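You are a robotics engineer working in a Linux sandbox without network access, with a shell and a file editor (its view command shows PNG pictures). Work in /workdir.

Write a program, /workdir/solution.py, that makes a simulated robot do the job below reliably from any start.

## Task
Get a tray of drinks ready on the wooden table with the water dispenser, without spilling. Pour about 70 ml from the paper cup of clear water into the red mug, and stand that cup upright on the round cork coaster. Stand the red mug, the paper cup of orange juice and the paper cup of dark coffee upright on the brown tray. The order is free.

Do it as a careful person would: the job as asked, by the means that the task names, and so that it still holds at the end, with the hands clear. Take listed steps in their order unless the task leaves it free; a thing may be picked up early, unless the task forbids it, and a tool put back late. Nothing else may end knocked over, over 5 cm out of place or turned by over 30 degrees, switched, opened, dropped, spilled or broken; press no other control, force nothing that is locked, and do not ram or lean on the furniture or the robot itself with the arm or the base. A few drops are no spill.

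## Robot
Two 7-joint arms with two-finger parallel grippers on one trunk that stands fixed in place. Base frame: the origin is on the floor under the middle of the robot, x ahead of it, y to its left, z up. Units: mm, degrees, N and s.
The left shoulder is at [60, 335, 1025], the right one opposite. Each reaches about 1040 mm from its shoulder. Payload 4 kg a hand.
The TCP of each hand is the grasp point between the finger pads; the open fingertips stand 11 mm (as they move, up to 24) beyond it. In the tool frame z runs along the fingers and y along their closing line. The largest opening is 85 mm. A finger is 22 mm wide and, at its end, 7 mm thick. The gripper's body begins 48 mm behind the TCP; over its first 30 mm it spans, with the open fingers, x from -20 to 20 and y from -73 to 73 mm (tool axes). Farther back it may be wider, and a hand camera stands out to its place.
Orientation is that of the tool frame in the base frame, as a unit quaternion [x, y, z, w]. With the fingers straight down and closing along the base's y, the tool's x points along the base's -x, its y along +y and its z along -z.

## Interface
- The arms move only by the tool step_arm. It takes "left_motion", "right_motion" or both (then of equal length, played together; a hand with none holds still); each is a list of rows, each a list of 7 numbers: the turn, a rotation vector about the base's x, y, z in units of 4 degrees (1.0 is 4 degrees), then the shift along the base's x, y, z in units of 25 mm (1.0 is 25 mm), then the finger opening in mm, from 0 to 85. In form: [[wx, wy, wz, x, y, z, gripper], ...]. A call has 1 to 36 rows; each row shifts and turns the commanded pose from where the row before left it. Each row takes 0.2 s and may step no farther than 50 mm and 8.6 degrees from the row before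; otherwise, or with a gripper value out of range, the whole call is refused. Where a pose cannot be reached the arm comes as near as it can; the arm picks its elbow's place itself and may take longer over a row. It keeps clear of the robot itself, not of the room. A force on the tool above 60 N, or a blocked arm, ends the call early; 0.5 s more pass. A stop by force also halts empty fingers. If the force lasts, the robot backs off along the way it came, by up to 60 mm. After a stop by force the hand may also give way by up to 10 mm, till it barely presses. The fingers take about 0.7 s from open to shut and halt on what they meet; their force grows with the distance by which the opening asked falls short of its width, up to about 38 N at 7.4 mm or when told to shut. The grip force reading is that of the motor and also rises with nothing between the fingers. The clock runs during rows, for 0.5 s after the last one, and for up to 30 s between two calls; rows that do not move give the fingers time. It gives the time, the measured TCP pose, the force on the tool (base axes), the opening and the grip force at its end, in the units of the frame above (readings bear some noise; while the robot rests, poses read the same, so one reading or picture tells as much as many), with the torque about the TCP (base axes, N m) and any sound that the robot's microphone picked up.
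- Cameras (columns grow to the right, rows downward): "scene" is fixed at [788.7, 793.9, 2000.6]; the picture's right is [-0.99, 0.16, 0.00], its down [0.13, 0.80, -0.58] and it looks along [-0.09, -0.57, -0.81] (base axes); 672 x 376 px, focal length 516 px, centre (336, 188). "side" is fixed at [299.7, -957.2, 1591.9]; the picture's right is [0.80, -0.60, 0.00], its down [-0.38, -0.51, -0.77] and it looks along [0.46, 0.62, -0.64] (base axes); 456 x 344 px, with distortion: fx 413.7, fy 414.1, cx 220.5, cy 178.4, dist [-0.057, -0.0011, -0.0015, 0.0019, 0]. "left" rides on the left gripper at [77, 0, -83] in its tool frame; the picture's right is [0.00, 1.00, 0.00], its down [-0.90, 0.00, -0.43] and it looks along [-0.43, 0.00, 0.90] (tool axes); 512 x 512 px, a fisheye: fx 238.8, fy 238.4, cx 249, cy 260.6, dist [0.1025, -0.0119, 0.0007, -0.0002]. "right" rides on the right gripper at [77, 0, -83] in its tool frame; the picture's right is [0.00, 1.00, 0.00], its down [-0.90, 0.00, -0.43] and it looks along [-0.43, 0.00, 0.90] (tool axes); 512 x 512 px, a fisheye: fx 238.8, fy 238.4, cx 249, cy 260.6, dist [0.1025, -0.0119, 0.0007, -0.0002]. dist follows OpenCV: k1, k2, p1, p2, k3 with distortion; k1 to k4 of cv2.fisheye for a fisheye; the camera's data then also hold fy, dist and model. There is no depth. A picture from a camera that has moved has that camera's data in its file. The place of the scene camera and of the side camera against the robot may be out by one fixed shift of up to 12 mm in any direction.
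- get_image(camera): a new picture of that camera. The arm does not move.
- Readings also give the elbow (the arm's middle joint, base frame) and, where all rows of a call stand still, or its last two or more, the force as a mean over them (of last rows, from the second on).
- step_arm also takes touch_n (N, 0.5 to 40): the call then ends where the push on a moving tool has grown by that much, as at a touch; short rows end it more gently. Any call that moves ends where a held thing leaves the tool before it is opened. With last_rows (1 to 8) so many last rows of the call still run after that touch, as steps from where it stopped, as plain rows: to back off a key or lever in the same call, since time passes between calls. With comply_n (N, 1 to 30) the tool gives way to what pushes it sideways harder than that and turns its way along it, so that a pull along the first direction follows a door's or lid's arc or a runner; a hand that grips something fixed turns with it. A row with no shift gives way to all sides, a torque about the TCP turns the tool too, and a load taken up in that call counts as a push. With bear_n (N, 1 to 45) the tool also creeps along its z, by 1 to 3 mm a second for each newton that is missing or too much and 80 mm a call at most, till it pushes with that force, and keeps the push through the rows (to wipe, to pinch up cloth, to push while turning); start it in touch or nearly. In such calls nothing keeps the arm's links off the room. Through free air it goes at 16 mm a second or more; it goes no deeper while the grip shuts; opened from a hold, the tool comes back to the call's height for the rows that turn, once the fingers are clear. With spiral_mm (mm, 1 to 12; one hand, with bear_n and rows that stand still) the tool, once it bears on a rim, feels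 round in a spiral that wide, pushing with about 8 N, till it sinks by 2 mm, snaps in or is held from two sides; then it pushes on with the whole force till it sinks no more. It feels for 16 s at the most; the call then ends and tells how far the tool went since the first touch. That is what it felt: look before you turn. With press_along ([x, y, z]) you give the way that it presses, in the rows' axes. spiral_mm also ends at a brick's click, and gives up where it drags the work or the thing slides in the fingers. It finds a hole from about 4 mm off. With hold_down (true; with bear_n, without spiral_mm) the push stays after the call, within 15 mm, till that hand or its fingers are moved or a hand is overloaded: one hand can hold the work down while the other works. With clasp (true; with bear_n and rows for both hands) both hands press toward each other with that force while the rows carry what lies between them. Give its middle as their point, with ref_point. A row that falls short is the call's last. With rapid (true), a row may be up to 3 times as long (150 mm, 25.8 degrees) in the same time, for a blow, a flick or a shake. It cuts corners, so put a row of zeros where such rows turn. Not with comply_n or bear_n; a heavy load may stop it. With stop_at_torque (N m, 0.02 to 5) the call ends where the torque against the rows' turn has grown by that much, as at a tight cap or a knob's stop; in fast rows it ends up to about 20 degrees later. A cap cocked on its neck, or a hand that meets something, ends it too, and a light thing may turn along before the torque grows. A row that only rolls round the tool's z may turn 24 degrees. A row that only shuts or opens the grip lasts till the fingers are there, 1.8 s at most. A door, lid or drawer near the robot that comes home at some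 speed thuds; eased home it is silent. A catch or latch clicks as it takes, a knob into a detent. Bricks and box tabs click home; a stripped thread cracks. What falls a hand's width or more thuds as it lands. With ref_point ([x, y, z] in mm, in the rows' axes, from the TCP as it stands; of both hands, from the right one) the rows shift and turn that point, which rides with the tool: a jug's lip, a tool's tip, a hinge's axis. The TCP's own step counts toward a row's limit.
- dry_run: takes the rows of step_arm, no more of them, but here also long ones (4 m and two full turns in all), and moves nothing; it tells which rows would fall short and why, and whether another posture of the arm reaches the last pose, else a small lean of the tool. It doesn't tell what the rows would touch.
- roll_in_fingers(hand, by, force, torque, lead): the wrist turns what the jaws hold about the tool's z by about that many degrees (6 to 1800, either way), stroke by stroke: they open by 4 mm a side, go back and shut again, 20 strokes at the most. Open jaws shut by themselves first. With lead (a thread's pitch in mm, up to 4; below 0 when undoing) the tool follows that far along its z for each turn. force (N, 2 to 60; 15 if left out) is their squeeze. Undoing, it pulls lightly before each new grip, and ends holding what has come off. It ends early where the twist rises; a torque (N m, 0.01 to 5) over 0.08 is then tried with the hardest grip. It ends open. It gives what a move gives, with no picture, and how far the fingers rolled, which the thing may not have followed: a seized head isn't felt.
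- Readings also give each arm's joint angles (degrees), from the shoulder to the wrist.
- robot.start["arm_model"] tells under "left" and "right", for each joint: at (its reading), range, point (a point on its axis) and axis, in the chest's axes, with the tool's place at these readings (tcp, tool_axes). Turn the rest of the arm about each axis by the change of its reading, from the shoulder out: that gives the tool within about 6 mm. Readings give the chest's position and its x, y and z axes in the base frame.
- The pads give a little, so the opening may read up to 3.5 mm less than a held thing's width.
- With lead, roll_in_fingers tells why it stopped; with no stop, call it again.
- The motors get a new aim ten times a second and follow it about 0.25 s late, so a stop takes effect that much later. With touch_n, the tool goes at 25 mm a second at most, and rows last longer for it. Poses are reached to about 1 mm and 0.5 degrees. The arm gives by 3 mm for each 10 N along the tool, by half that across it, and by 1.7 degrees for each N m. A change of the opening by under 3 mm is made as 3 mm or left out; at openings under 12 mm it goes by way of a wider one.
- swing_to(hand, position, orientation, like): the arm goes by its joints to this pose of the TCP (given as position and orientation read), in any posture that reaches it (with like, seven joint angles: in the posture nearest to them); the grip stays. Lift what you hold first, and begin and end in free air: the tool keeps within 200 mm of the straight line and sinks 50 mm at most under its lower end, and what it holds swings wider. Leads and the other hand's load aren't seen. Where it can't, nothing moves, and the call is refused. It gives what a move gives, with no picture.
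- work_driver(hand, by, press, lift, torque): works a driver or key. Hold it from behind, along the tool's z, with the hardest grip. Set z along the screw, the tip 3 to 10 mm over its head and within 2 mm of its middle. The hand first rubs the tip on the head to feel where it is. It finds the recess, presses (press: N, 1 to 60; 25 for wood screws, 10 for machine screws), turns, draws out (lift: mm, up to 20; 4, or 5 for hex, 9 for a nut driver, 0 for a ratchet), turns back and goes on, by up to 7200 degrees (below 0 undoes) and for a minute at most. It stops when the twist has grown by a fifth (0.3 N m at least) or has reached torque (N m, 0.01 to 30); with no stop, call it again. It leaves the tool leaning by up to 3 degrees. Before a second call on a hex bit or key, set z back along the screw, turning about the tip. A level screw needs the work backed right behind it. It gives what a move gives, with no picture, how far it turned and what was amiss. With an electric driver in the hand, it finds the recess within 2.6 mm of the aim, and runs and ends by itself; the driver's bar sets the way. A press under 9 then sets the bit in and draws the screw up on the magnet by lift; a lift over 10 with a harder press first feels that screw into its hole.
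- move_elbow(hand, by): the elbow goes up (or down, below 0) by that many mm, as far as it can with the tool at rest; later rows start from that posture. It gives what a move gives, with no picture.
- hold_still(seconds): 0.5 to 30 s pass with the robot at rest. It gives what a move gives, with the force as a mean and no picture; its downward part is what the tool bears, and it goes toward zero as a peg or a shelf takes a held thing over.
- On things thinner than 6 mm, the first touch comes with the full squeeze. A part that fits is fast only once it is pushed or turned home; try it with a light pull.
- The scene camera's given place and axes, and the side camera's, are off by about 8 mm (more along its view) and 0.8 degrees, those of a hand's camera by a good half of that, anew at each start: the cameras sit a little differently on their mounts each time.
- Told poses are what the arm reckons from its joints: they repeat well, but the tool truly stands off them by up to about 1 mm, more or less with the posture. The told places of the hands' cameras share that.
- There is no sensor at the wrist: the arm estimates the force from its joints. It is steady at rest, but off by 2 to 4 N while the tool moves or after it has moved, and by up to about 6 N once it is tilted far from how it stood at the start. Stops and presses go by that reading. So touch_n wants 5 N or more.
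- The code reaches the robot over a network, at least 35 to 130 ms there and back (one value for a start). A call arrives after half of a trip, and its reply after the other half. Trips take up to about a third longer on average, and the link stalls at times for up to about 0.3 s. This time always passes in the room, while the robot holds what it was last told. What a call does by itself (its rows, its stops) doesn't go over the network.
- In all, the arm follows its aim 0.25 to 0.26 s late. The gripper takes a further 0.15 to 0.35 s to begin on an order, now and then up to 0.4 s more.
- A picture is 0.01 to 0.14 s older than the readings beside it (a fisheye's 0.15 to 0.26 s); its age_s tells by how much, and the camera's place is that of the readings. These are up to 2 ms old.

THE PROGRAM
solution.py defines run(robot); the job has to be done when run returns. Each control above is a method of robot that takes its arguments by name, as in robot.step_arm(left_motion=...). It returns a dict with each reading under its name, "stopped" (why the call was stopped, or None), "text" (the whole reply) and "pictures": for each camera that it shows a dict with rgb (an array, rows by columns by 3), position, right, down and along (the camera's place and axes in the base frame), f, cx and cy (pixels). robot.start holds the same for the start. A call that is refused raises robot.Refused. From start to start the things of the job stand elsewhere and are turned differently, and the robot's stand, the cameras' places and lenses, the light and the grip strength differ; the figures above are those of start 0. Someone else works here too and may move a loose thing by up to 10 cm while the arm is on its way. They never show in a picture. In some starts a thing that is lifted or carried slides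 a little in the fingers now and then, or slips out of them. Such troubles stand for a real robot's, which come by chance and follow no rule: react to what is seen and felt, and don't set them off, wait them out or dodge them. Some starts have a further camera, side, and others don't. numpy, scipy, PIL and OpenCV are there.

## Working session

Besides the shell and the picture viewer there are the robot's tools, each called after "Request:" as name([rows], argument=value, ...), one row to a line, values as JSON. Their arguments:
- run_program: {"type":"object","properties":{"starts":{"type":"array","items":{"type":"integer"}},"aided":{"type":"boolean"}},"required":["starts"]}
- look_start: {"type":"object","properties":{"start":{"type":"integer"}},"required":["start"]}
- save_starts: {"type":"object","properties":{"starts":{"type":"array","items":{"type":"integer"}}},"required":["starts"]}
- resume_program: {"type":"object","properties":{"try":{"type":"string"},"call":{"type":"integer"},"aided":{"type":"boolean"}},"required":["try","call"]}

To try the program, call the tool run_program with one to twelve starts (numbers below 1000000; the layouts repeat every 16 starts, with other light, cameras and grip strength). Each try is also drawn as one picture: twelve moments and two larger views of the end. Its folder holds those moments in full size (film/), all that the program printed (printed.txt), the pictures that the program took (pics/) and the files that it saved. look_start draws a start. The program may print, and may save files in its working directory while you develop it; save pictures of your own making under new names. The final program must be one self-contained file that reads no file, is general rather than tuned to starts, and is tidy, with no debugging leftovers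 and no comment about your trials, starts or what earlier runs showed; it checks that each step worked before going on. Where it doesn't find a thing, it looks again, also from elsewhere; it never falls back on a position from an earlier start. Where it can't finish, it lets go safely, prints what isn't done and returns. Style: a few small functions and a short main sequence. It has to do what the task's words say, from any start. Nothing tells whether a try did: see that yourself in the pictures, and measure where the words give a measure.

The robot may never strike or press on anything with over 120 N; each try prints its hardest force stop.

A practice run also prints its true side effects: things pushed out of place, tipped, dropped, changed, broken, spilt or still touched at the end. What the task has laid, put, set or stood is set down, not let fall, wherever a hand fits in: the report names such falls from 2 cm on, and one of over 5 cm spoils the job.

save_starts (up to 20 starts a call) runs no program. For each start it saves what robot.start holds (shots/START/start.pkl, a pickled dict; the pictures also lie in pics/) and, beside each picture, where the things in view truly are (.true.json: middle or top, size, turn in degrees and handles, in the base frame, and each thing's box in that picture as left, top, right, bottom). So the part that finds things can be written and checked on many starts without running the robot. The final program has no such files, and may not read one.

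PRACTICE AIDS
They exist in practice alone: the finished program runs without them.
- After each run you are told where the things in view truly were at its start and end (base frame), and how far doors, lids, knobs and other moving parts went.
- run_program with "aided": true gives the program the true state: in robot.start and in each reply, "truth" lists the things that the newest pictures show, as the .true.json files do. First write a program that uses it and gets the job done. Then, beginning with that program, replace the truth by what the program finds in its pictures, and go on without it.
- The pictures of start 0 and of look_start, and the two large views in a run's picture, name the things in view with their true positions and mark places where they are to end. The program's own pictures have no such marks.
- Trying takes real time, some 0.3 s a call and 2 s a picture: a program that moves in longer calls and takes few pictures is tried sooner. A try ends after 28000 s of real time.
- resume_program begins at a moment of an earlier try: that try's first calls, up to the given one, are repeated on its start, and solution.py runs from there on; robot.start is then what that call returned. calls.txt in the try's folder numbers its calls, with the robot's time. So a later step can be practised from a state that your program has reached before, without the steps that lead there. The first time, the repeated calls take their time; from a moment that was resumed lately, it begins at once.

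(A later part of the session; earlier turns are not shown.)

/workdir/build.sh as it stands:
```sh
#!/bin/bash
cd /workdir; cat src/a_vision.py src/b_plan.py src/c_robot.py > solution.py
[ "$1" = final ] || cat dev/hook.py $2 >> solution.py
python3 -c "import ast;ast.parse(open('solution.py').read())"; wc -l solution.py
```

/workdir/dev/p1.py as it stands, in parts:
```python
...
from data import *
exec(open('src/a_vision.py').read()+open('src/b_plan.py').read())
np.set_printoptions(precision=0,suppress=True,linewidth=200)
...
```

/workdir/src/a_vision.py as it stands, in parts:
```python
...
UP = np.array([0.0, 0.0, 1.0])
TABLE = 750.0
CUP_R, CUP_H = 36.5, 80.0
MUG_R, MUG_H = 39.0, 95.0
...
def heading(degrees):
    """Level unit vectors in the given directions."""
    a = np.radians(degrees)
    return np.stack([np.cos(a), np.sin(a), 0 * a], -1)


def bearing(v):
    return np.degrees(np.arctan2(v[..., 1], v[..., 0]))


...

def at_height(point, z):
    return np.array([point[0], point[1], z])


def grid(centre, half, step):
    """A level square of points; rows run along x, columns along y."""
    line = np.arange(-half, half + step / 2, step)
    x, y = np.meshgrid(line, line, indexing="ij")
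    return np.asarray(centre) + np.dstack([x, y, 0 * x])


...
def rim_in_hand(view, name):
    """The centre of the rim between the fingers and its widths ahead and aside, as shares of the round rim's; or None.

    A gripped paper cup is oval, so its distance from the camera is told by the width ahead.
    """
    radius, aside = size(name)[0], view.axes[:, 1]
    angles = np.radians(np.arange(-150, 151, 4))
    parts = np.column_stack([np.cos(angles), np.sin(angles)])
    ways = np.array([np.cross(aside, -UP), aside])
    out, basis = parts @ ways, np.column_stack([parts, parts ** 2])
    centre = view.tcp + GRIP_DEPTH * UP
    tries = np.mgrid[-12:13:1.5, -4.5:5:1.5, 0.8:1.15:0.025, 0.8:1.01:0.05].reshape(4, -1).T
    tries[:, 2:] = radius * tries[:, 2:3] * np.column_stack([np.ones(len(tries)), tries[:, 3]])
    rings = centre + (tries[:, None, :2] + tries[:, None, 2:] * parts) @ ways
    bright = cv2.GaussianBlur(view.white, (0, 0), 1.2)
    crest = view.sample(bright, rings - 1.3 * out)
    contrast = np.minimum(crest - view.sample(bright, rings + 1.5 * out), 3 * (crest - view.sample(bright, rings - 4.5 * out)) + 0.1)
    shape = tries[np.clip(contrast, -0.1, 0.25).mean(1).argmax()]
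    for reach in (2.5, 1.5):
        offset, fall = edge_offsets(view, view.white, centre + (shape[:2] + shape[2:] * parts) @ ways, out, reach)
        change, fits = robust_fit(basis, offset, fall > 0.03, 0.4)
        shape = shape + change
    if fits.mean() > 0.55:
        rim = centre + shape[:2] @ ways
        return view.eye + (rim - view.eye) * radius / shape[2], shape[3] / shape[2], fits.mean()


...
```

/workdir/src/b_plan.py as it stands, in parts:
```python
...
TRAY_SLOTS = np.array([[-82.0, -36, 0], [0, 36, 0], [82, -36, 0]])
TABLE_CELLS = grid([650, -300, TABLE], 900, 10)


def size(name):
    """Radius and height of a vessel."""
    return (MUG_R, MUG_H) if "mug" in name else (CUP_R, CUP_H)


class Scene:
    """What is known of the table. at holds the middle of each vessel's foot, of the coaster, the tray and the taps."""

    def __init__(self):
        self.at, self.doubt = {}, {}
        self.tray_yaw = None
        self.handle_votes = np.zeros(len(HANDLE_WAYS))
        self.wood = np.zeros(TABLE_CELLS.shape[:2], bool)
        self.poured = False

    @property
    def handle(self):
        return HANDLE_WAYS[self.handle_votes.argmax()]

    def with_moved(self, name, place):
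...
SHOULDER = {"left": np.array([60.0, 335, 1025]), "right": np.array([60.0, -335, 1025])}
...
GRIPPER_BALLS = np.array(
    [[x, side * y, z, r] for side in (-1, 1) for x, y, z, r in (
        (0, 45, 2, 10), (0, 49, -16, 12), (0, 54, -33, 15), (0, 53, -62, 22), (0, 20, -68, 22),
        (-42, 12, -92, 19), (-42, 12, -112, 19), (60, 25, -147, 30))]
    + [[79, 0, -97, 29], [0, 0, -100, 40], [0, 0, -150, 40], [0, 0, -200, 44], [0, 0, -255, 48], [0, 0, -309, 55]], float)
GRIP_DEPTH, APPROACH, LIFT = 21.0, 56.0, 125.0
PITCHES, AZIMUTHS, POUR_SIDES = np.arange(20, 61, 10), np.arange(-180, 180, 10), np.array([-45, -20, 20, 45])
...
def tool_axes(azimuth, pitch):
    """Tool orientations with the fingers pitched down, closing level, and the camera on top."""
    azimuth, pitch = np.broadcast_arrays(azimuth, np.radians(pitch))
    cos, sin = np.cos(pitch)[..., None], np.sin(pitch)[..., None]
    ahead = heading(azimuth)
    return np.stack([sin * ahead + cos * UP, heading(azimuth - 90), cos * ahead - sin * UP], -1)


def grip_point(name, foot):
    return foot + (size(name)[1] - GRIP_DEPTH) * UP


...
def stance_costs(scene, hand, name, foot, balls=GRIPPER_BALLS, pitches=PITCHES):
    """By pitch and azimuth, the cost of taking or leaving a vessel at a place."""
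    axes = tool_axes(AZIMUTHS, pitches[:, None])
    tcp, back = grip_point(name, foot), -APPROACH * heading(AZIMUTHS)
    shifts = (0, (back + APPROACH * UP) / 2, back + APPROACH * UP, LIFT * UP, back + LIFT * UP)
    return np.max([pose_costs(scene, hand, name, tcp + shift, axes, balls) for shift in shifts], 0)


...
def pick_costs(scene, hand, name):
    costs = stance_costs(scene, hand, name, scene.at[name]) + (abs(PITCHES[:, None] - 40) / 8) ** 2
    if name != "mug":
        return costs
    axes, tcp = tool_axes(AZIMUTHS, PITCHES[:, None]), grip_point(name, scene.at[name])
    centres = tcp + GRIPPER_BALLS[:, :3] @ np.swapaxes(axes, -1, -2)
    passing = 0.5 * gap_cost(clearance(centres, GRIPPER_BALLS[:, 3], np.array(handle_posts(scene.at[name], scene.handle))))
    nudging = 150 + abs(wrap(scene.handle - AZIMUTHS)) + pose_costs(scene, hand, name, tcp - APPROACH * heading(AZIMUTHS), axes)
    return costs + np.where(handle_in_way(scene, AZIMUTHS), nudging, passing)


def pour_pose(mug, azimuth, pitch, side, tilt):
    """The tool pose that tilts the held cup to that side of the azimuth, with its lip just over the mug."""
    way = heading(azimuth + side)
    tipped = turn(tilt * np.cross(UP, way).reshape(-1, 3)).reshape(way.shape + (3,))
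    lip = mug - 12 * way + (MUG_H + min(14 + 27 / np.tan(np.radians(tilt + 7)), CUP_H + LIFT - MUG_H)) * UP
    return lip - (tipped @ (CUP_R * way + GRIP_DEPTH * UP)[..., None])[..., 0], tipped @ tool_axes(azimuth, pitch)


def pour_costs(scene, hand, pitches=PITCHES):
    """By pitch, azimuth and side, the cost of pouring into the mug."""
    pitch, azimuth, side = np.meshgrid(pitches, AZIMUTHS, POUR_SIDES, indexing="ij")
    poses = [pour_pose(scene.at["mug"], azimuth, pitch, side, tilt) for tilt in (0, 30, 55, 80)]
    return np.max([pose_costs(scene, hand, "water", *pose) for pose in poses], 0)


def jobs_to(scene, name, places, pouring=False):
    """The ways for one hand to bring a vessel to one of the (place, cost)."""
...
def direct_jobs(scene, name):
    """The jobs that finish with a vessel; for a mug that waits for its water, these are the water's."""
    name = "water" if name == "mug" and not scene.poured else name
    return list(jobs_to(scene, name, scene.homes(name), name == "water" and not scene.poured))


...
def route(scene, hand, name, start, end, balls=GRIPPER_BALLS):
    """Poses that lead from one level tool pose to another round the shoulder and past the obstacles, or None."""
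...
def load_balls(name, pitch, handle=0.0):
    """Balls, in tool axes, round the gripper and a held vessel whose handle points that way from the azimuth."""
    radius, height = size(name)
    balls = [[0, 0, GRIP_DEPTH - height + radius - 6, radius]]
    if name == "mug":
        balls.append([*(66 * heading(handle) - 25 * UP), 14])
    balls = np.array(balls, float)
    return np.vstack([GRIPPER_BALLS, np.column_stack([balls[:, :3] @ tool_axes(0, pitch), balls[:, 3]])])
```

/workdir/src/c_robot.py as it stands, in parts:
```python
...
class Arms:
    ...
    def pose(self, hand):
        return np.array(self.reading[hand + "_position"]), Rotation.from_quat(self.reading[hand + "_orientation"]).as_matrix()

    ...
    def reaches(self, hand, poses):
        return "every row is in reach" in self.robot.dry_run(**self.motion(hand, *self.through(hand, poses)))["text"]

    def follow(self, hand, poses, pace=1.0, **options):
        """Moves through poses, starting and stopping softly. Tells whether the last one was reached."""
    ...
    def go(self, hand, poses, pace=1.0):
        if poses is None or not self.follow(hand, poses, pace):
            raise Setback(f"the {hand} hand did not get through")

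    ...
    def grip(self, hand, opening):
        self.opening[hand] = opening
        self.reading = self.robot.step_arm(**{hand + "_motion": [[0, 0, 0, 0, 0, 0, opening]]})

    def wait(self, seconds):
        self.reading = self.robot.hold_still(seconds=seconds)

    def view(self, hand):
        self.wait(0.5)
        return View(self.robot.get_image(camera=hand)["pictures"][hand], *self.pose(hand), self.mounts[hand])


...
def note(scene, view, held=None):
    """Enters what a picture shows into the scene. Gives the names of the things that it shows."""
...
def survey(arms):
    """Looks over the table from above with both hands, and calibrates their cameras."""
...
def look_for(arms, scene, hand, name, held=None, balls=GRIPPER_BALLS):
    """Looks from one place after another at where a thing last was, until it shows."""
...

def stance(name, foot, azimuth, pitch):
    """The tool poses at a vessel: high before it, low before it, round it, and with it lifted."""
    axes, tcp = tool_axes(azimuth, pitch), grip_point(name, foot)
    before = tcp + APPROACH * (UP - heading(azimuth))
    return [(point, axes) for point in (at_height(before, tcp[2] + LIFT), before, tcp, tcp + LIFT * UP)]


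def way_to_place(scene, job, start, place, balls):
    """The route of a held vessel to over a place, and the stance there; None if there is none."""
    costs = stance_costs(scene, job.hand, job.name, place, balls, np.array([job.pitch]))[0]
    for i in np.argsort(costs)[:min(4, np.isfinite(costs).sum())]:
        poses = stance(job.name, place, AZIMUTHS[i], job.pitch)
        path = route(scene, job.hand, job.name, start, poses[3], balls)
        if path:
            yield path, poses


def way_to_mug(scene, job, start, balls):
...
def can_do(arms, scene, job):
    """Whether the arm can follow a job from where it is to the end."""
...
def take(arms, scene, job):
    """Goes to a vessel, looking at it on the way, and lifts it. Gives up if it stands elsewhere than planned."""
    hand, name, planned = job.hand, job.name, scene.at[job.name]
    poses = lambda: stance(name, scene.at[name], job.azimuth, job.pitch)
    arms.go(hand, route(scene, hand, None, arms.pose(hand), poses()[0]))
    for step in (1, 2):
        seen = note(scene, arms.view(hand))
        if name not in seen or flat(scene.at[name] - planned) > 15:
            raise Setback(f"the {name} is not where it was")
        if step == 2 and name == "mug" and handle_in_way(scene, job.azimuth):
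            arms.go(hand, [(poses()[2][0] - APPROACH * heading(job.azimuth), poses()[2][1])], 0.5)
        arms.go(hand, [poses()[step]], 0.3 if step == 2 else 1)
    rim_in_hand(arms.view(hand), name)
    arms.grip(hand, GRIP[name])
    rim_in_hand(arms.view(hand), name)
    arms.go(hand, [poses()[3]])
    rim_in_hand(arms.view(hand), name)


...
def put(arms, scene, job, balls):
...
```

```bash
cd /workdir && cp -r src /tmp/src_ctx2 && python3 - <<'EOF'
import re
s=open('src/b_plan.py').read()
s=s.replace('''TABLE_CELLS = grid([650, -300, TABLE], 900, 10)
''','''TABLE_CELLS = grid([650, -300, TABLE], 900, 10)
GRASPS = {"juice": [5.0, 0, 27], "coffee": [5.0, 0, 27], "water": [14.0, 0, 39], "mug": [0.0, 0, 21]}
''')
s=s.replace('''    """What is known of the table. at holds the middle of each vessel's foot, of the coaster, the tray and the taps."""
''','''    """What is known of the table.

    at holds the middle of each vessel's foot, of the coaster, the tray and the taps.
    grasp holds where each vessel's rim is when it is held: ahead of the TCP, to its left and above it.
    """
''')
s=s.replace('''        self.at, self.doubt = {}, {}
''','''        self.at, self.doubt, self.grasp = {}, {}, dict(GRASPS)
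''')
s=s.replace("GRIP_DEPTH, APPROACH, LIFT = 21.0, 56.0, 125.0","APPROACH, LIFT = 56.0, 125.0")
s=s.replace('''def grip_point(name, foot):
    return foot + (size(name)[1] - GRIP_DEPTH) * UP
''','''def grip_point(scene, name, foot, azimuth):
    return foot + size(name)[1] * UP - turned(scene.grasp[name], azimuth)
''')
s=s.replace("tcp, back = grip_point(name, foot), -APPROACH","tcp, back = grip_point(scene, name, foot, AZIMUTHS), -APPROACH")
s=s.replace("grip_point(name, scene.at[name])\n    centres = tcp + GRIPPER","grip_point(scene, name, scene.at[name], AZIMUTHS)\n    centres = tcp[:, None] + GRIPPER")
s=s.replace('''    if name != "mug":
        return costs
''','''    if name != "mug":
        return np.where((abs(PITCHES[:, None] - 40) <= 10) | (name != "water"), costs, np.inf)
''')
s=s.replace("def pour_pose(mug, azimuth","def pour_pose(scene, azimuth")
s=s.replace("lip = mug - 12 * way","lip = scene.at[\"mug\"] - 12 * way")
s=s.replace('''    return lip - (tipped @ (CUP_R * way + GRIP_DEPTH * UP)[..., None])[..., 0], tipped @ tool_axes(azimuth, pitch)''',
'''    to_lip = turned(scene.grasp["water"], azimuth) + CUP_R * way
    return lip - (tipped @ to_lip[..., None])[..., 0], tipped @ tool_axes(azimuth, pitch)''')
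s=s.replace('pour_pose(scene.at["mug"], ','pour_pose(scene, ')
s=s.replace("balls = [[0, 0, GRIP_DEPTH - height + radius - 6, radius]]","balls = [GRASPS[name] + (radius - height - 6) * UP]")
s=s.replace('''        balls.append([*(66 * heading(handle) - 25 * UP), 14])
    balls = np.array(balls, float)
    return np.vstack([GRIPPER_BALLS, np.column_stack([balls[:, :3] @ tool_axes(0, pitch), balls[:, 3]])])''',
'''        balls.append(66 * heading(handle) - 25 * UP)
    return np.vstack([GRIPPER_BALLS, np.column_stack([balls @ tool_axes(0, pitch), [radius, 14][:len(balls)]])])''')
open('src/b_plan.py','w').write(s)
s=open('src/a_vision.py').read()
s=s.replace('''def at_height(''','''def turned(v, degrees):
    """A vector turned about the upright by the given angles."""
    return v[0] * heading(degrees) + v[1] * heading(degrees + 90) + v[2] * UP


def at_height(''')
s=s.replace("centre = view.tcp + GRIP_DEPTH * UP","centre = view.tcp + turned(GRASPS[name], bearing(aside) + 90)")
open('src/a_vision.py','w').write(s)
s=open('src/c_robot.py').read()
s=s.replace("def stance(name, foot","def stance(scene, name, foot").replace("grip_point(name, foot)","grip_point(scene, name, foot, azimuth)")
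s=s.replace("stance(job.name","stance(scene, job.name").replace("stance(name, scene.at","stance(scene, name, scene.at").replace('pour_pose(scene.at["mug"], ','pour_pose(scene, ')
open('src/c_robot.py','w').write(s)
EOF
cat dev/p1.py | head -50; python3 dev/p1.py 2>&1 | tail -20 | cut -c1-250
```

```text
import sys,time; sys.path[:0]=['dev','src']
from data import *
exec(open('src/a_vision.py').read()+open('src/b_plan.py').read())
np.set_printoptions(precision=0,suppress=True,linewidth=200)
def mk(off,d,handle,tray,yaw,coaster):
    s=Scene(); s.at={n:at_height(p,750) for n,p in d.items()}; s.at.update(tray=tray,coaster=coaster,taps=off+[931,-232,889]); s.tray_yaw=yaw
    s.handle_votes=-abs(wrap(HANDLE_WAYS-handle))*1.
    x,y=np.moveaxis(TABLE_CELLS[...,:2]-off[:2],-1,0)
    s.wood=(x<1230)&(y<345)&(x>np.where(y<-400,530,650))&~((x>915)&(abs(y+232)<140))
    return s
def layout(i):
    V,T=survey(i); tr,o=truth(T); tr['other mug']=tr.pop('other')
    return o['off'],tr,o['handle'],o['tray'],o['tray_yaw'],o['coaster']
def rest(hand):
    a=70 if hand=='left' else -70
    return at_height(SHOULDER[hand]+560*heading(a),1080),tool_axes(a,40)
def simulate(s,verbose=False):
    moves=Counter(); log=[]
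    for step in range(12):
        if all(s.is_home(n) for n in DRINKS): return True,log
        for k,j in enumerate(plan(s,moves)):
            ax=tool_axes(j.azimuth,j.pitch); g=grip_point(j.name,s.at[j.name])
            if route(s,j.hand,None,rest(j.hand),(g-APPROACH*heading(j.azimuth)+LIFT*UP,ax)) is None: continue
            rel=wrap(s.handle-j.azimuth); nud=j.name=='mug' and handle_in_way(s,j.azimuth); rel=np.sign(rel)*min(abs(rel),58) if nud else rel
            balls=load_balls(j.name,j.pitch,rel); cur=(g+LIFT*UP,ax)
            pouring=j.name=='water' and not s.poured and flat(j.place-s.at['coaster'])<1; ps=''
            if pouring:
                c=pour_costs(s,j.hand,np.array([j.pitch]))[0]; a,b=np.unravel_index(c.argmin(),c.shape); ps=' pour%d/%d'%(AZIMUTHS[a],POUR_SIDES[b])
                nxt=pour_pose(s.at['mug'],AZIMUTHS[a],j.pitch,POUR_SIDES[b],0)
                if route(s,j.hand,j.name,cur,nxt,balls) is None: continue
                cur=nxt
            c=stance_costs(s,j.hand,j.name,j.place,balls,np.array([j.pitch]))[0]
            if not np.isfinite(c.min()): continue
            az=AZIMUTHS[c.argmin()]
            if route(s,j.hand,j.name,cur,(grip_point(j.name,j.place)+LIFT*UP,tool_axes(az,j.pitch)),balls) is None: continue
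            break
        else: return False,log
        s.at[j.name]=j.place; s.poured|=pouring
        if j.name=='mug': s.handle_votes=-abs(wrap(HANDLE_WAYS-(rel+az)))*1.
        if not s.is_home(j.name): moves[j.name]+=1
        log.append('%s%s p%d %d>%d%s c%d%s%s'%(j.hand[0].upper(),j.name[0]+'!'*int(nud),j.pitch,j.azimuth,az,ps,j.cost,'' if s.is_home(j.name) else '~',' #%d'%k if k else ''))
    return False,log
if __name__=='__main__':
    import os
    if not os.path.exists('dev/layouts.pkl'): pickle.dump([layout(i) for i in range(16)],open('dev/layouts.pkl','wb'))
    for i,L in enumerate(pickle.load(open('dev/layouts.pkl','rb'))):
        t=time.time(); ok,log=simulate(mk(*L)); print(i,ok,'%.0fs'%(time.time()-t),' | '.join(log))
Traceback (most recent call last):
  File "/workdir/dev/p1.py", line 47, in <module>
    t=time.time(); ok,log=simulate(mk(*L)); print(i,ok,'%.0fs'%(time.time()-t),' | '.join(log))
                          ~~~~~~~~^^^^^^^^
  File "/workdir/dev/p1.py", line 22, in simulate
    ax=tool_axes(j.azimuth,j.pitch); g=grip_point(j.name,s.at[j.name])
                                       ~~~~~~~~~~^^^^^^^^^^^^^^^^^^^^^
TypeError: grip_point() missing 2 required positional arguments: 'foot' and 'azimuth'
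```

```bash
cd /workdir && sed -i "s/grip_point(j.name,s.at\[j.name\])/grip_point(s,j.name,s.at[j.name],j.azimuth)/; s/pour_pose(s.at\['mug'\],/pour_pose(s,/; s/grip_point(j.name,j.place)/grip_point(s,j.name,j.place,az)/" dev/p1.py && python3 dev/p1.py 2>&1 | tail -20 | cut -c1-220; nproc
```

```text
0 True 1s Rj p30 50>-20 c1 | Lw p30 -40>-20 pour-50/-45 c14 | Lc p40 -10>-40 c42~ | Rc p40 10>-20 c0 | Rm p40 20>-10 c0
1 True 0s Lc p40 -10>-40 c0 | Rj p40 40>-10 c0 | Lw p50 -20>-30 pour-80/-45 c15 | Rm p50 10>30 c6
2 True 2s Rc p40 -30>-70 c9 #3 | Rj p60 20>-70 c10 #3 | Rm p50 0>20 c63~ #2 | Lw p40 -60>-60 pour-80/-45 c11 | Rm p60 10>-60 c11 #1
3 True 0s Rw p40 30>40 pour50/45 c11 | Lj p30 0>-40 c15 | Lc p30 0>-40 c50 | Rm p60 30>50 c12
4 True 0s Lj p40 0>-40 c0 | Lw p40 -20>0 pour10/45 c11 | Lc p30 10>-40 c23 | Rm p50 0>0 c10
5 True 0s Rj p30 40>-10 c1 | Lc p30 -10>-30 c2 | Lw p40 -20>-30 pour-70/-45 c11 | Rm p50 20>0 c6
6 True 1s Rj p30 20>-10 c5 | Lc p20 -10>-50 c45 | Lm! p30 -20>-40 c331~ | Lw p40 -10>-30 pour-70/-45 c11 | Rm p60 20>40 c12
7 True 1s Rj p40 50>-10 c0 | Lw p40 -10>-10 pour-60/-45 c11 | Lc p30 -10>-40 c39~ | Rc p40 10>-10 c0 | Rm p50 80>-10 c14
8 True 0s Rj p40 50>-10 c0 | Lw p40 -20>-30 pour-70/-45 c11 | Lc p30 -10>-50 c20 #1 | Rm p60 10>30 c15
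9 True 0s Rj p40 50>-20 c0 | Lw p40 -10>-20 pour-70/-45 c12 | Rc p30 30>-30 c2 | Rm p40 40>-40 c6
10 True 1s Rj p40 50>-10 c0 | Rw p40 30>30 pour-20/-45 c12 | Lc p40 -10>-10 c34~ | Rc p40 40>-20 c0 | Rm p50 -60>10 c15
11 True 0s Lj p40 0>-40 c6 | Lw p40 -10>-30 pour10/45 c11 | Lc p20 -10>-40 c34 | Rm p50 70>0 c21
12 True 2s Rj p30 40>-10 c15 | Lc p20 -10>-50 c18 | Lw p40 -20>-30 c333~ | Lm p20 -40>-10 c88~ | Lw p40 -30>-20 pour-40/-45 c11 | Lm p40 -30>-40 c152~ | Rm p50 -40>20 c17
13 True 1s Rj p30 20>-20 c2 | Lw p40 -20>-20 pour0/45 c11 | Lc p40 -10>-40 c39~ | Rc p40 10>-10 c0 | Rm p50 -10>-20 c8
14 True 3s Lw p50 -40>-10 pour-80/-45 c16 | Lc p40 -10>-40 c33~ | Rc p40 10>-10 c0 | Lj p40 0>-40 c33~ | Rj p40 10>-30 c0 | Rm p50 40>-40 c9
15 True 0s Rc p50 0>-60 c3 #3 | Rj p50 10>-60 c3 #3 | Rw p50 -50>-60 pour-80/-45 c42 | Rm p50 -70>-80 c14
2
```

```bash
cd /workdir && cat > dev/e_grip.py <<'EOF'

def _run(robot):
    R=robot._r; arms=Arms(robot); scene=survey(arms)
    jobs=sorted(jobs_to(scene,"water",[(scene.at["water"],0)]),key=lambda j:j.cost)
    job=[j for j in jobs if j.pitch==40][0]; H=job.hand
    poses=lambda: stance(scene,"water",scene.at["water"],job.azimuth,job.pitch)
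    arms.go(H,route(scene,H,None,arms.pose(H),poses()[0]))
    for step in (1,2):
        note(scene,arms.view(H)); arms.go(H,[poses()[step]],0.3 if step==2 else 1)
    rim_in_hand(arms.view(H),"water")
    for g in (62,60,58,58,56,56,56,55,55,55,54,54,54,53,53,53,52,52,52,51,51,51,50,50,50):
        t0=arms.reading["t"]; arms.grip(H,g); r=arms.reading; s=[r]; d=r["t"]-t0
        for i in range(3): s.append(R.hold_still(seconds=0.5))
        crack=any("crack" in x["text"] for x in s)
        v=arms.view(H); h=rim_in_hand(v,"water")
        _TXT.append("EXP %d %.1f %s %s %s %s"%(g,d,' '.join('%.1f/%.1f'%(x[H+"_finger_gap"],x[H+"_gripper_force"]) for x in s),"LEFT" if r["stopped"] else '',"CRACK" if crack else '', h and round(h[1],2)))
        arms.grip(H,85); arms.wait(1.5)
        if crack: break
    rim_in_hand(arms.view(H),"water")
EOF
./build.sh dev dev/e_grip.py
```

```text
937 solution.py
```

Request:
run_program(starts=[0,4,6], aided=true)

```text
start 0: the program ran to its end; ended at 319 s after 235 calls; force stops 0; side effects: none; picture: runs/012_start0/film.png
truly, at the start (base frame, mm): paper cup middle [908.0, 17.0, 790.0], turned -60.0 degrees; mug middle [780.0, -55.0, 797.0], turned 4.0 degrees; coaster top [729.0, 84.0, 756.0], turned -154.0 degrees; tray top [844.0, -590.0, 754.0], turned -29.0 degrees; paper cup middle [691.0, 304.0, 790.0], turned -19.0 degrees; paper cup middle [932.0, 214.0, 790.0], turned 147.0 degrees
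truly, at the end (base frame, mm): paper cup middle [918.0, 9.0, 790.0], turned -60.0 degrees; mug middle [780.0, -55.0, 797.0], turned 4.0 degrees; coaster top [729.0, 84.0, 756.0], turned -154.0 degrees; tray top [844.0, -590.0, 754.0], turned -29.0 degrees; paper cup middle [691.0, 304.0, 790.0], turned -19.0 degrees; paper cup middle [932.0, 214.0, 790.0], turned 147.0 degrees; coaster middle [729.0, 84.0, 753.0], turned -154.0 degrees; hot tap lever middle [943.0, -185.0, 913.0], turned to -0.0 degrees (shut 0.0, open 13.0); drip grille middle [947.0, -232.0, 776.0], turned -90.0 degrees; drip tray middle [946.0, -232.0, 767.0], turned -90.0 degrees; mug middle [1150.0, 232.0, 797.0], turned -90.0 degrees; cold tap lever middle [943.0, -279.0, 913.0], turned to -0.0 degrees (shut 0.0, open 13.0); water dispenser middle [1056.0, -232.0, 933.0], turned -90.0 degrees; folding chair middle [542.0, -59.0, 356.0], turned -90.0 degrees
truly, parts that move: hot tap lever turns from 0 (shut) to 13 (open) degrees: -0 at the start, -0 to -0 on the way, -0 at the end; cold tap lever turns from 0 (shut) to 13 (open) degrees: -0 at the start, -0 to -0 on the way, -0 at the end

start 4: the program ran to its end; ended at 308 s after 234 calls; force stops 0; side effects: none; picture: runs/012_start4/film.png
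truly, at the start (base frame, mm): paper cup middle [874.0, 125.0, 790.0], turned -24.0 degrees; mug middle [653.0, 78.0, 797.0], turned 161.0 degrees; coaster top [835.0, 284.0, 756.0], turned -153.0 degrees; tray top [720.0, -270.0, 754.0], turned -90.0 degrees; paper cup middle [698.0, 324.0, 790.0], turned -19.0 degrees; paper cup middle [989.0, 209.0, 790.0], turned -88.0 degrees
truly, at the end (base frame, mm): paper cup middle [890.0, 119.0, 790.0], turned -25.0 degrees; mug middle [653.0, 78.0, 797.0], turned 161.0 degrees; coaster top [835.0, 284.0, 756.0], turned -153.0 degrees; tray top [720.0, -270.0, 754.0], turned -90.0 degrees; paper cup middle [698.0, 324.0, 790.0], turned -19.0 degrees; paper cup middle [989.0, 209.0, 790.0], turned -88.0 degrees; coaster middle [835.0, 284.0, 753.0], turned -153.0 degrees; hot tap lever middle [893.0, -85.0, 913.0], turned to -0.0 degrees (shut 0.0, open 13.0); drip grille middle [897.0, -132.0, 776.0], turned -90.0 degrees; drip tray middle [896.0, -132.0, 767.0], turned -90.0 degrees; mug middle [1100.0, 332.0, 797.0], turned -90.0 degrees; cold tap lever middle [893.0, -179.0, 913.0], turned to -0.0 degrees (shut 0.0, open 13.0); water dispenser middle [1006.0, -132.0, 933.0], turned -90.0 degrees; serving tray middle [720.0, -270.0, 761.0], turned -90.0 degrees; folding chair middle [492.0, 41.0, 356.0], turned -90.0 degrees
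truly, parts that move: hot tap lever turns from 0 (shut) to 13 (open) degrees: -0 at the start, -0 to -0 on the way, -0 at the end; cold tap lever turns from 0 (shut) to 13 (open) degrees: -0 at the start, -0 to -0 on the way, -0 at the end

start 6: the program ran to its end; ended at 318 s after 235 calls; force stops 0; side effects: none; picture: runs/012_start6/film.png
truly, at the start (base frame, mm): paper cup middle [779.0, 168.0, 790.0], turned -13.0 degrees; mug middle [973.0, 45.0, 797.0], turned 75.0 degrees; coaster top [660.0, -25.0, 756.0], turned 90.0 degrees; tray top [669.0, -496.0, 754.0], turned 61.0 degrees; paper cup middle [733.0, 287.0, 790.0], turned 98.0 degrees; paper cup middle [964.0, 238.0, 790.0], turned -149.0 degrees
truly, at the end (base frame, mm): paper cup middle [791.0, 174.0, 790.0], turned -10.0 degrees; mug middle [973.0, 45.0, 797.0], turned 75.0 degrees; coaster top [660.0, -25.0, 756.0], turned 90.0 degrees; tray top [669.0, -496.0, 754.0], turned 61.0 degrees; paper cup middle [733.0, 287.0, 790.0], turned 98.0 degrees; paper cup middle [964.0, 238.0, 790.0], turned -149.0 degrees; coaster middle [660.0, -25.0, 753.0], turned 90.0 degrees; hot tap lever middle [893.0, -135.0, 913.0], turned to -0.0 degrees (shut 0.0, open 13.0); mug middle [1100.0, 282.0, 797.0], turned -90.0 degrees; drip grille middle [897.0, -182.0, 776.0], turned -90.0 degrees; drip tray middle [896.0, -182.0, 767.0], turned -90.0 degrees; folding chair middle [492.0, -9.0, 356.0], turned -90.0 degrees; cold tap lever middle [893.0, -229.0, 913.0], turned to -0.0 degrees (shut 0.0, open 13.0); water dispenser middle [1006.0, -182.0, 933.0], turned -90.0 degrees
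truly, parts that move: dispenser power switch turns from -12 (shut) to 12 (open) degrees: -12 at the start, -12 to -12 on the way, -12 at the end; cold tap lever turns from 0 (shut) to 13 (open) degrees: -0 at the start, -0 to -0 on the way, -0 at the end; dispenser heat switch turns from -12 (shut) to 12 (open) degrees: -12 at the start, -12 to -12 on the way, -12 at the end; hot tap lever turns from 0 (shut) to 13 (open) degrees: -0 at the start, -0 to -0 on the way, -0 at the end
```

```bash
cd /workdir && for s in 0 4 6; do echo; grep "EXP" runs/012_start$s/log.txt | cut -c5-| awk '{print $1,$2,$3,$4,$6,$7,$8}' > /tmp/e$s; done; paste /tmp/e0 /tmp/e4 /tmp/e6 | column -t -s$'\t'; grep inhand runs/012_start0/log.txt | cut -c18-60 | sed -n '1,3p;10p;15p;20p;26,27p'
```

```text
(array([11.4, -9.1, 38.3]), [0.99, 1.0])
(array([11.3, -9.2, 38.4]), [0.99, 1.0])
(array([11.3, -9. , 38.4]), [0.99, 1.0])
(array([ 15.3, -12.7,  41.6]), [0.93, 1.0])
(array([ 17.5, -14.9,  43.4]), [0.92, 1.0])
(array([ 19.5, -16.3,  42.5]), [0.92, 1.0])
(array([ 17.2, -13.8,  48.2]), [0.82, 0.68]
(array([ 22.7, -18.8,  40.9]), [0.98, 0.67]bash: column: command not found
```

```bash
cd /workdir && paste -d'|' /tmp/e0 /tmp/e4 /tmp/e6
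```

```text
62 1.6 62.4/0.1 62.4/0.0 62.4/0.0 0.99 |62 1.4 62.4/0.0 62.4/0.0 62.4/0.0 0.99 |62 1.4 62.3/0.2 62.3/0.1 62.3/0.0 0.99 
60 1.4 60.5/0.6 60.5/0.2 60.5/0.7 0.99 |60 1.2 60.3/0.3 60.3/0.7 60.3/0.3 0.98 |60 1.2 60.8/0.1 60.4/0.5 60.4/0.5 0.99 
58 2.5 58.4/0.7 58.4/1.1 58.0/0.9 LEFT 0.96|58 1.8 57.3/1.8 56.7/1.0 56.7/1.2 LEFT 0.93|58 1.4 57.8/2.0 57.8/1.4 57.8/1.2 0.94 
58 1.4 58.4/0.7 58.4/0.4 58.4/0.4 0.97 |58 1.4 57.9/1.0 58.5/0.9 58.5/1.2 0.95 |58 1.4 57.8/1.5 57.8/1.3 57.8/1.1 0.94 
56 1.1 56.8/1.7 56.0/0.0 56.0/1.0 0.93 |56 1.2 56.7/2.0 56.7/1.4 56.7/2.1 0.92 |56 1.4 55.5/2.7 55.5/2.3 55.5/2.0 0.91 
56 1.4 56.4/1.4 56.4/1.3 56.4/0.4 0.94 |56 1.3 55.5/2.4 55.5/2.1 55.5/1.4 0.91 |56 1.6 55.1/2.7 55.1/2.0 55.1/2.5 0.91 
56 2.1 48.8/7.8 57.6/1.1 56.4/0.5 0.94 |56 1.3 55.5/2.6 55.5/1.9 55.5/2.3 0.91 |56 1.4 56.2/2.0 56.2/2.0 56.2/2.1 0.93 
55 1.6 55.6/1.4 55.6/1.3 55.6/1.5 0.93 |55 1.3 55.2/1.9 55.2/1.4 55.2/2.6 0.9 |55 1.6 53.6/3.6 53.2/2.9 53.6/2.8 0.88 
55 2.2 55.2/1.2 55.2/0.7 55.2/0.8 LEFT 0.93|55 2.1 55.5/1.6 55.5/1.3 55.5/1.4 0.92 |55 1.4 54.7/4.4 54.3/2.4 54.3/3.2 0.9 
55 1.4 55.6/1.2 55.2/1.2 55.2/2.1 0.94 |55 1.5 55.2/2.2 55.2/2.1 54.9/2.3 0.91 |55 1.8 54.7/2.5 54.7/2.1 54.7/2.2 0.9 
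54 2.3 54.3/1.0 54.3/1.4 54.0/1.0 0.92 |54 2.1 54.3/2.4 54.3/2.5 54.3/2.1 0.9 |54 1.4 52.8/4.1 52.8/3.5 52.8/3.3 0.88 
54 1.4 54.3/1.5 54.3/0.9 54.3/1.3 0.92 |54 1.8 47.1/10.1 54.3/4.0 54.3/1.4 0.9 |54 1.4 52.4/5.2 52.4/4.2 52.4/4.1 0.87 
54 2.2 57.2/0.1 54.3/1.5 54.3/1.5 LEFT 0.93|54 1.3 53.7/2.1 53.1/1.8 53.1/2.0 0.88 |54 1.4 54.7/2.5 54.7/2.6 54.7/2.4 0.91 
53 1.3 54.0/1.8 53.2/1.5 53.2/0.9 0.92 |53 2.2 56.1/10.0 53.1/1.6 53.1/1.8 LEFT 0.89|53 2.4 55.1/5.0 53.2/2.0 53.2/1.8 LEFT 0.89
53 1.4 53.6/2.1 53.6/2.0 53.6/1.3 0.92 |53 1.2 53.7/1.6 53.7/1.2 53.7/1.7 0.89 |53 1.4 53.6/3.0 53.6/2.1 53.6/1.8 0.9 
53 1.4 54.0/1.6 56.0/0.0 52.8/1.1 0.91 |53 1.6 52.8/0.0 53.1/1.7 53.1/1.8 0.89 |53 1.7 52.8/2.8 52.8/2.2 52.8/2.9 0.89 
52 1.4 52.4/2.6 52.4/2.0 52.4/1.8 0.91 |52 1.6 52.8/1.6 52.8/2.1 52.8/2.3 0.88 |52 1.4 51.3/4.3 51.3/3.6 51.3/3.8 0.86 
52 1.4 52.8/2.1 51.6/15.4 52.0/0.8 0.92 |52 2.2 52.8/2.1 52.5/2.0 52.5/1.7 LEFT 0.88|52 1.4 52.8/3.2 52.8/2.5 52.8/2.2 0.89 
52 1.4 52.8/1.5 52.4/1.2 52.4/2.0 0.92 |52 1.8 61.2/0.0 51.3/3.2 51.3/2.7 0.86 |52 1.4 47.5/17.8 52.8/1.3 52.8/0.9 0.9 
51 1.4 52.0/2.1 55.2/0.1 51.6/1.3 0.9 |51 1.3 51.9/2.6 51.9/2.5 51.9/2.9 0.87 |51 1.1 50.9/12.9 52.1/2.4 52.1/0.9 0.89 
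51 2.3 51.2/1.7 51.2/1.3 51.2/1.4 LEFT 0.91|51 2.1 51.6/2.5 51.6/2.5 51.6/2.7 0.87 |51 1.4 51.7/2.1 51.7/1.6 51.7/1.8 0.88 
51 1.1 51.6/2.2 51.6/1.4 51.6/1.9 0.89 |51 1.8 51.3/2.9 51.3/1.9 51.3/3.0 0.87 |51 1.4 50.2/4.1 49.8/3.2 49.8/2.9 0.85 
50 2.7 45.2/0.1 50.1/1.2 50.1/0.8 0.94 |50 1.3 50.7/2.9 50.7/2.7 50.7/2.9 0.87 |50 2.3 50.5/1.9 50.2/1.2 50.2/1.7 LEFT 0.86
50 1.2 50.4/1.5 50.4/1.3 50.4/1.1 0.93 |50 1.9 50.4/2.1 50.4/2.6 50.4/2.5 0.87 |50 1.4 50.9/1.9 50.5/1.1 50.5/1.3 0.87 
50 2.2 52.4/0.0 50.1/4.3 49.7/1.2 0.82 |50 2.2 54.0/0.2 44.1/10.7 50.4/1.2 LEFT 0.83|50 1.4 49.8/3.1 49.8/1.9 49.8/1.7 0.83 
```

```bash
cd /workdir && cat > dev/e_pour.py <<'EOF'

def _go(arms,H,poses,pace=1.0):
    for i in range(4):
        if arms.follow(H,poses,pace): return
        _TXT.append("EXP stop"); arms.view(H)
        d=[np.linalg.norm(p[0]-arms.pose(H)[0])+200*np.linalg.norm(p[1]-arms.pose(H)[1]) for p in poses]
        poses=poses[min(int(np.argmin(d))+1,len(poses)-1):]
def _run(robot):
    R=robot._r; arms=Arms(robot); scene=survey(arms)
    job=next(job for job in sorted(direct_jobs(scene,"water"),key=lambda j:j.cost) if can_do(arms,scene,job)); H=job.hand
    poses=lambda: stance(scene,"water",scene.at["water"],job.azimuth,job.pitch)
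    _go(arms,H,route(scene,H,None,arms.pose(H),poses()[0]))
    for step in (1,2):
        note(scene,arms.view(H)); _go(arms,H,[poses()[step]],0.3 if step==2 else 1)
    rim_in_hand(arms.view(H),"water")
    arms.grip(H,54); arms.wait(2); rim_in_hand(arms.view(H),"water")
    _go(arms,H,[poses()[3]]); rim_in_hand(arms.view(H),"water")
    balls=load_balls("water",job.pitch)
    look_for(arms, scene, H, "mug", job.name, balls)
    path, azimuth, side = next(way_to_mug(scene, job, arms.pose(H), balls))
    _go(arms,H,path); rim_in_hand(arms.view(H), job.name)
    tilted = lambda start, end: [pour_pose(scene, azimuth, job.pitch, side, tilt) for tilt in np.linspace(start, end, 9)[1:]]
    for tilt in (44,50,56,62,68):
        _TXT.append("EXP tilt %d side %d"%(tilt,side))
        _go(arms,H,tilted(0,30),0.8); _go(arms,H,tilted(30,tilt),0.25)
        arms.view(H); arms.wait(2); arms.view(H)
        _go(arms,H,tilted(tilt,0),0.6); arms.wait(1); rim_in_hand(arms.view(H),"water")
    scene.poured=True
    put(arms,scene,job,balls)
    for az,p,d in ((0,50,0),(0,60,0),(20,40,30)):
        az=az+bearing(scene.at["mug"]-SHOULDER[H]); ax=tool_axes(az,p)
        end=(scene.at["mug"]+(MUG_H+45)*UP-d*heading(az),ax); path=route(scene,H,None,arms.pose(H),end)
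        if path and arms.reaches(H,path): _go(arms,H,path); arms.view(H)
EOF
./build.sh dev dev/e_pour.py
```

```text
951 solution.py
```

Request:
run_program(starts=[3,4,5], aided=true)

```text
start 3: the program ran to its end; ended at 234 s after 132 calls; force stops 0; side effects: none; picture: runs/013_start3/film.png
truly, at the start (base frame, mm): paper cup middle [795.0, 164.0, 790.0], turned -27.0 degrees; mug middle [663.0, -146.0, 797.0], turned 61.0 degrees; coaster top [668.0, 163.0, 756.0], turned -155.0 degrees; tray top [717.0, -424.0, 754.0], turned 78.0 degrees; paper cup middle [846.0, 395.0, 790.0], turned 29.0 degrees; paper cup middle [965.0, 259.0, 790.0], turned -6.0 degrees
truly, at the end (base frame, mm): paper cup middle [669.0, 163.0, 796.0], turned -17.0 degrees; mug middle [663.0, -146.0, 797.0], turned 61.0 degrees; coaster top [668.0, 163.0, 756.0], turned -155.0 degrees; tray top [717.0, -424.0, 754.0], turned 78.0 degrees; paper cup middle [846.0, 395.0, 790.0], turned 29.0 degrees; paper cup middle [965.0, 259.0, 790.0], turned -6.0 degrees; cold tap lever middle [893.0, -179.0, 913.0], turned to -0.0 degrees (shut 0.0, open 13.0); hot tap lever middle [893.0, -85.0, 913.0], turned to -0.0 degrees (shut 0.0, open 13.0); serving tray middle [717.0, -424.0, 761.0], turned 78.0 degrees; drip grille middle [897.0, -132.0, 776.0], turned -90.0 degrees; drip tray middle [896.0, -132.0, 767.0], turned -90.0 degrees; coaster middle [668.0, 163.0, 753.0], turned -155.0 degrees; dispenser power switch middle [977.0, -275.0, 990.0], turned to -12.0 degrees (shut -12.0, open 12.0); water dispenser middle [1006.0, -132.0, 933.0], turned -90.0 degrees; dispenser heat switch middle [1019.0, -275.0, 990.0], turned to -12.0 degrees (shut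 -12.0, open 12.0)
truly, parts that move: dispenser power switch turns from -12 (shut) to 12 (open) degrees: -12 at the start, -12 to -12 on the way, -12 at the end; dispenser heat switch turns from -12 (shut) to 12 (open) degrees: -12 at the start, -12 to -12 on the way, -12 at the end; cold tap lever turns from 0 (shut) to 13 (open) degrees: -0 at the start, -0 to -0 on the way, -0 at the end; hot tap lever turns from 0 (shut) to 13 (open) degrees: -0 at the start, -0 to -0 on the way, -0 at the end

start 4: the program ran to its end; ended at 214 s after 131 calls; force stops 0; side effects: none; picture: runs/013_start4/film.png
truly, at the start (base frame, mm): paper cup middle [874.0, 125.0, 790.0], turned -24.0 degrees; mug middle [653.0, 78.0, 797.0], turned 161.0 degrees; coaster top [835.0, 284.0, 756.0], turned -153.0 degrees; tray top [720.0, -270.0, 754.0], turned -90.0 degrees; paper cup middle [698.0, 324.0, 790.0], turned -19.0 degrees; paper cup middle [989.0, 209.0, 790.0], turned -88.0 degrees
truly, at the end (base frame, mm): paper cup middle [836.0, 284.0, 796.0], turned 36.0 degrees; mug middle [653.0, 78.0, 797.0], turned 161.0 degrees; coaster top [835.0, 284.0, 756.0], turned -153.0 degrees; tray top [720.0, -270.0, 754.0], turned -90.0 degrees; paper cup middle [698.0, 324.0, 790.0], turned -19.0 degrees; paper cup middle [989.0, 209.0, 790.0], turned -88.0 degrees; hot tap lever middle [893.0, -85.0, 913.0], turned to -0.0 degrees (shut 0.0, open 13.0); coaster middle [835.0, 284.0, 753.0], turned -153.0 degrees; drip grille middle [897.0, -132.0, 776.0], turned -90.0 degrees; drip tray middle [896.0, -132.0, 767.0], turned -90.0 degrees; cold tap lever middle [893.0, -179.0, 913.0], turned to -0.0 degrees (shut 0.0, open 13.0); serving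 tray middle [720.0, -270.0, 761.0], turned -90.0 degrees; folding chair middle [492.0, 41.0, 356.0], turned -90.0 degrees; water dispenser middle [1006.0, -132.0, 933.0], turned -90.0 degrees
truly, parts that move: hot tap lever turns from 0 (shut) to 13 (open) degrees: -0 at the start, -0 to -0 on the way, -0 at the end; cold tap lever turns from 0 (shut) to 13 (open) degrees: -0 at the start, -0 to -0 on the way, -0 at the end; dispenser power switch turns from -12 (shut) to 12 (open) degrees: -12 at the start, -12 to -12 on the way, -12 at the end; dispenser heat switch turns from -12 (shut) to 12 (open) degrees: -12 at the start, -12 to -12 on the way, -12 at the end

start 5: the program ran to its end; ended at 221 s after 135 calls; force stops 0; side effects: cup tipped; cup broken; spilled 106 ml or g; something was spilt; picture: runs/013_start5/film.png
truly, at the start (base frame, mm): paper cup middle [865.0, 33.0, 790.0], turned 14.0 degrees; mug middle [705.0, -113.0, 797.0], turned 175.0 degrees; coaster top [692.0, 21.0, 756.0], turned -41.0 degrees; tray top [720.0, -370.0, 754.0], turned -90.0 degrees; paper cup middle [789.0, 231.0, 790.0], turned -149.0 degrees; paper cup middle [938.0, 194.0, 790.0], turned -123.0 degrees
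truly, at the end (base frame, mm): paper cup middle [682.0, 29.0, 785.0], turned 45.0 degrees; mug middle [681.0, -142.0, 797.0], turned -155.0 degrees; coaster top [668.0, 33.0, 756.0], turned -40.0 degrees; tray top [720.0, -370.0, 754.0], turned -90.0 degrees; paper cup middle [789.0, 231.0, 790.0], turned -149.0 degrees; paper cup middle [938.0, 194.0, 790.0], turned -123.0 degrees; coaster middle [668.0, 33.0, 753.0], turned -40.0 degrees; hot tap lever middle [893.0, -185.0, 913.0], turned to -0.0 degrees (shut 0.0, open 13.0); cold tap lever middle [893.0, -279.0, 913.0], turned to -0.0 degrees (shut 0.0, open 13.0); drip grille middle [897.0, -232.0, 776.0], turned -90.0 degrees; serving tray middle [720.0, -370.0, 761.0], turned -90.0 degrees; drip tray middle [896.0, -232.0, 767.0], turned -90.0 degrees; water dispenser middle [1006.0, -232.0, 933.0], turned -90.0 degrees; dispenser power switch middle [977.0, -375.0, 990.0], turned to -12.0 degrees (shut -12.0, open 12.0); folding chair middle [492.0, -59.0, 356.0], turned -90.0 degrees; dispenser heat switch middle [1019.0, -375.0, 990.0], turned to -12.0 degrees (shut -12.0, open 12.0)
truly, parts that move: hot tap lever turns from 0 (shut) to 13 (open) degrees: -0 at the start, -0 to -0 on the way, -0 at the end; cold tap lever turns from 0 (shut) to 13 (open) degrees: -0 at the start, -0 to -0 on the way, -0 at the end; dispenser power switch turns from -12 (shut) to 12 (open) degrees: -12 at the start, -12 to -12 on the way, -12 at the end; dispenser heat switch turns from -12 (shut) to 12 (open) degrees: -12 at the start, -12 to -12 on the way, -12 at the end
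```

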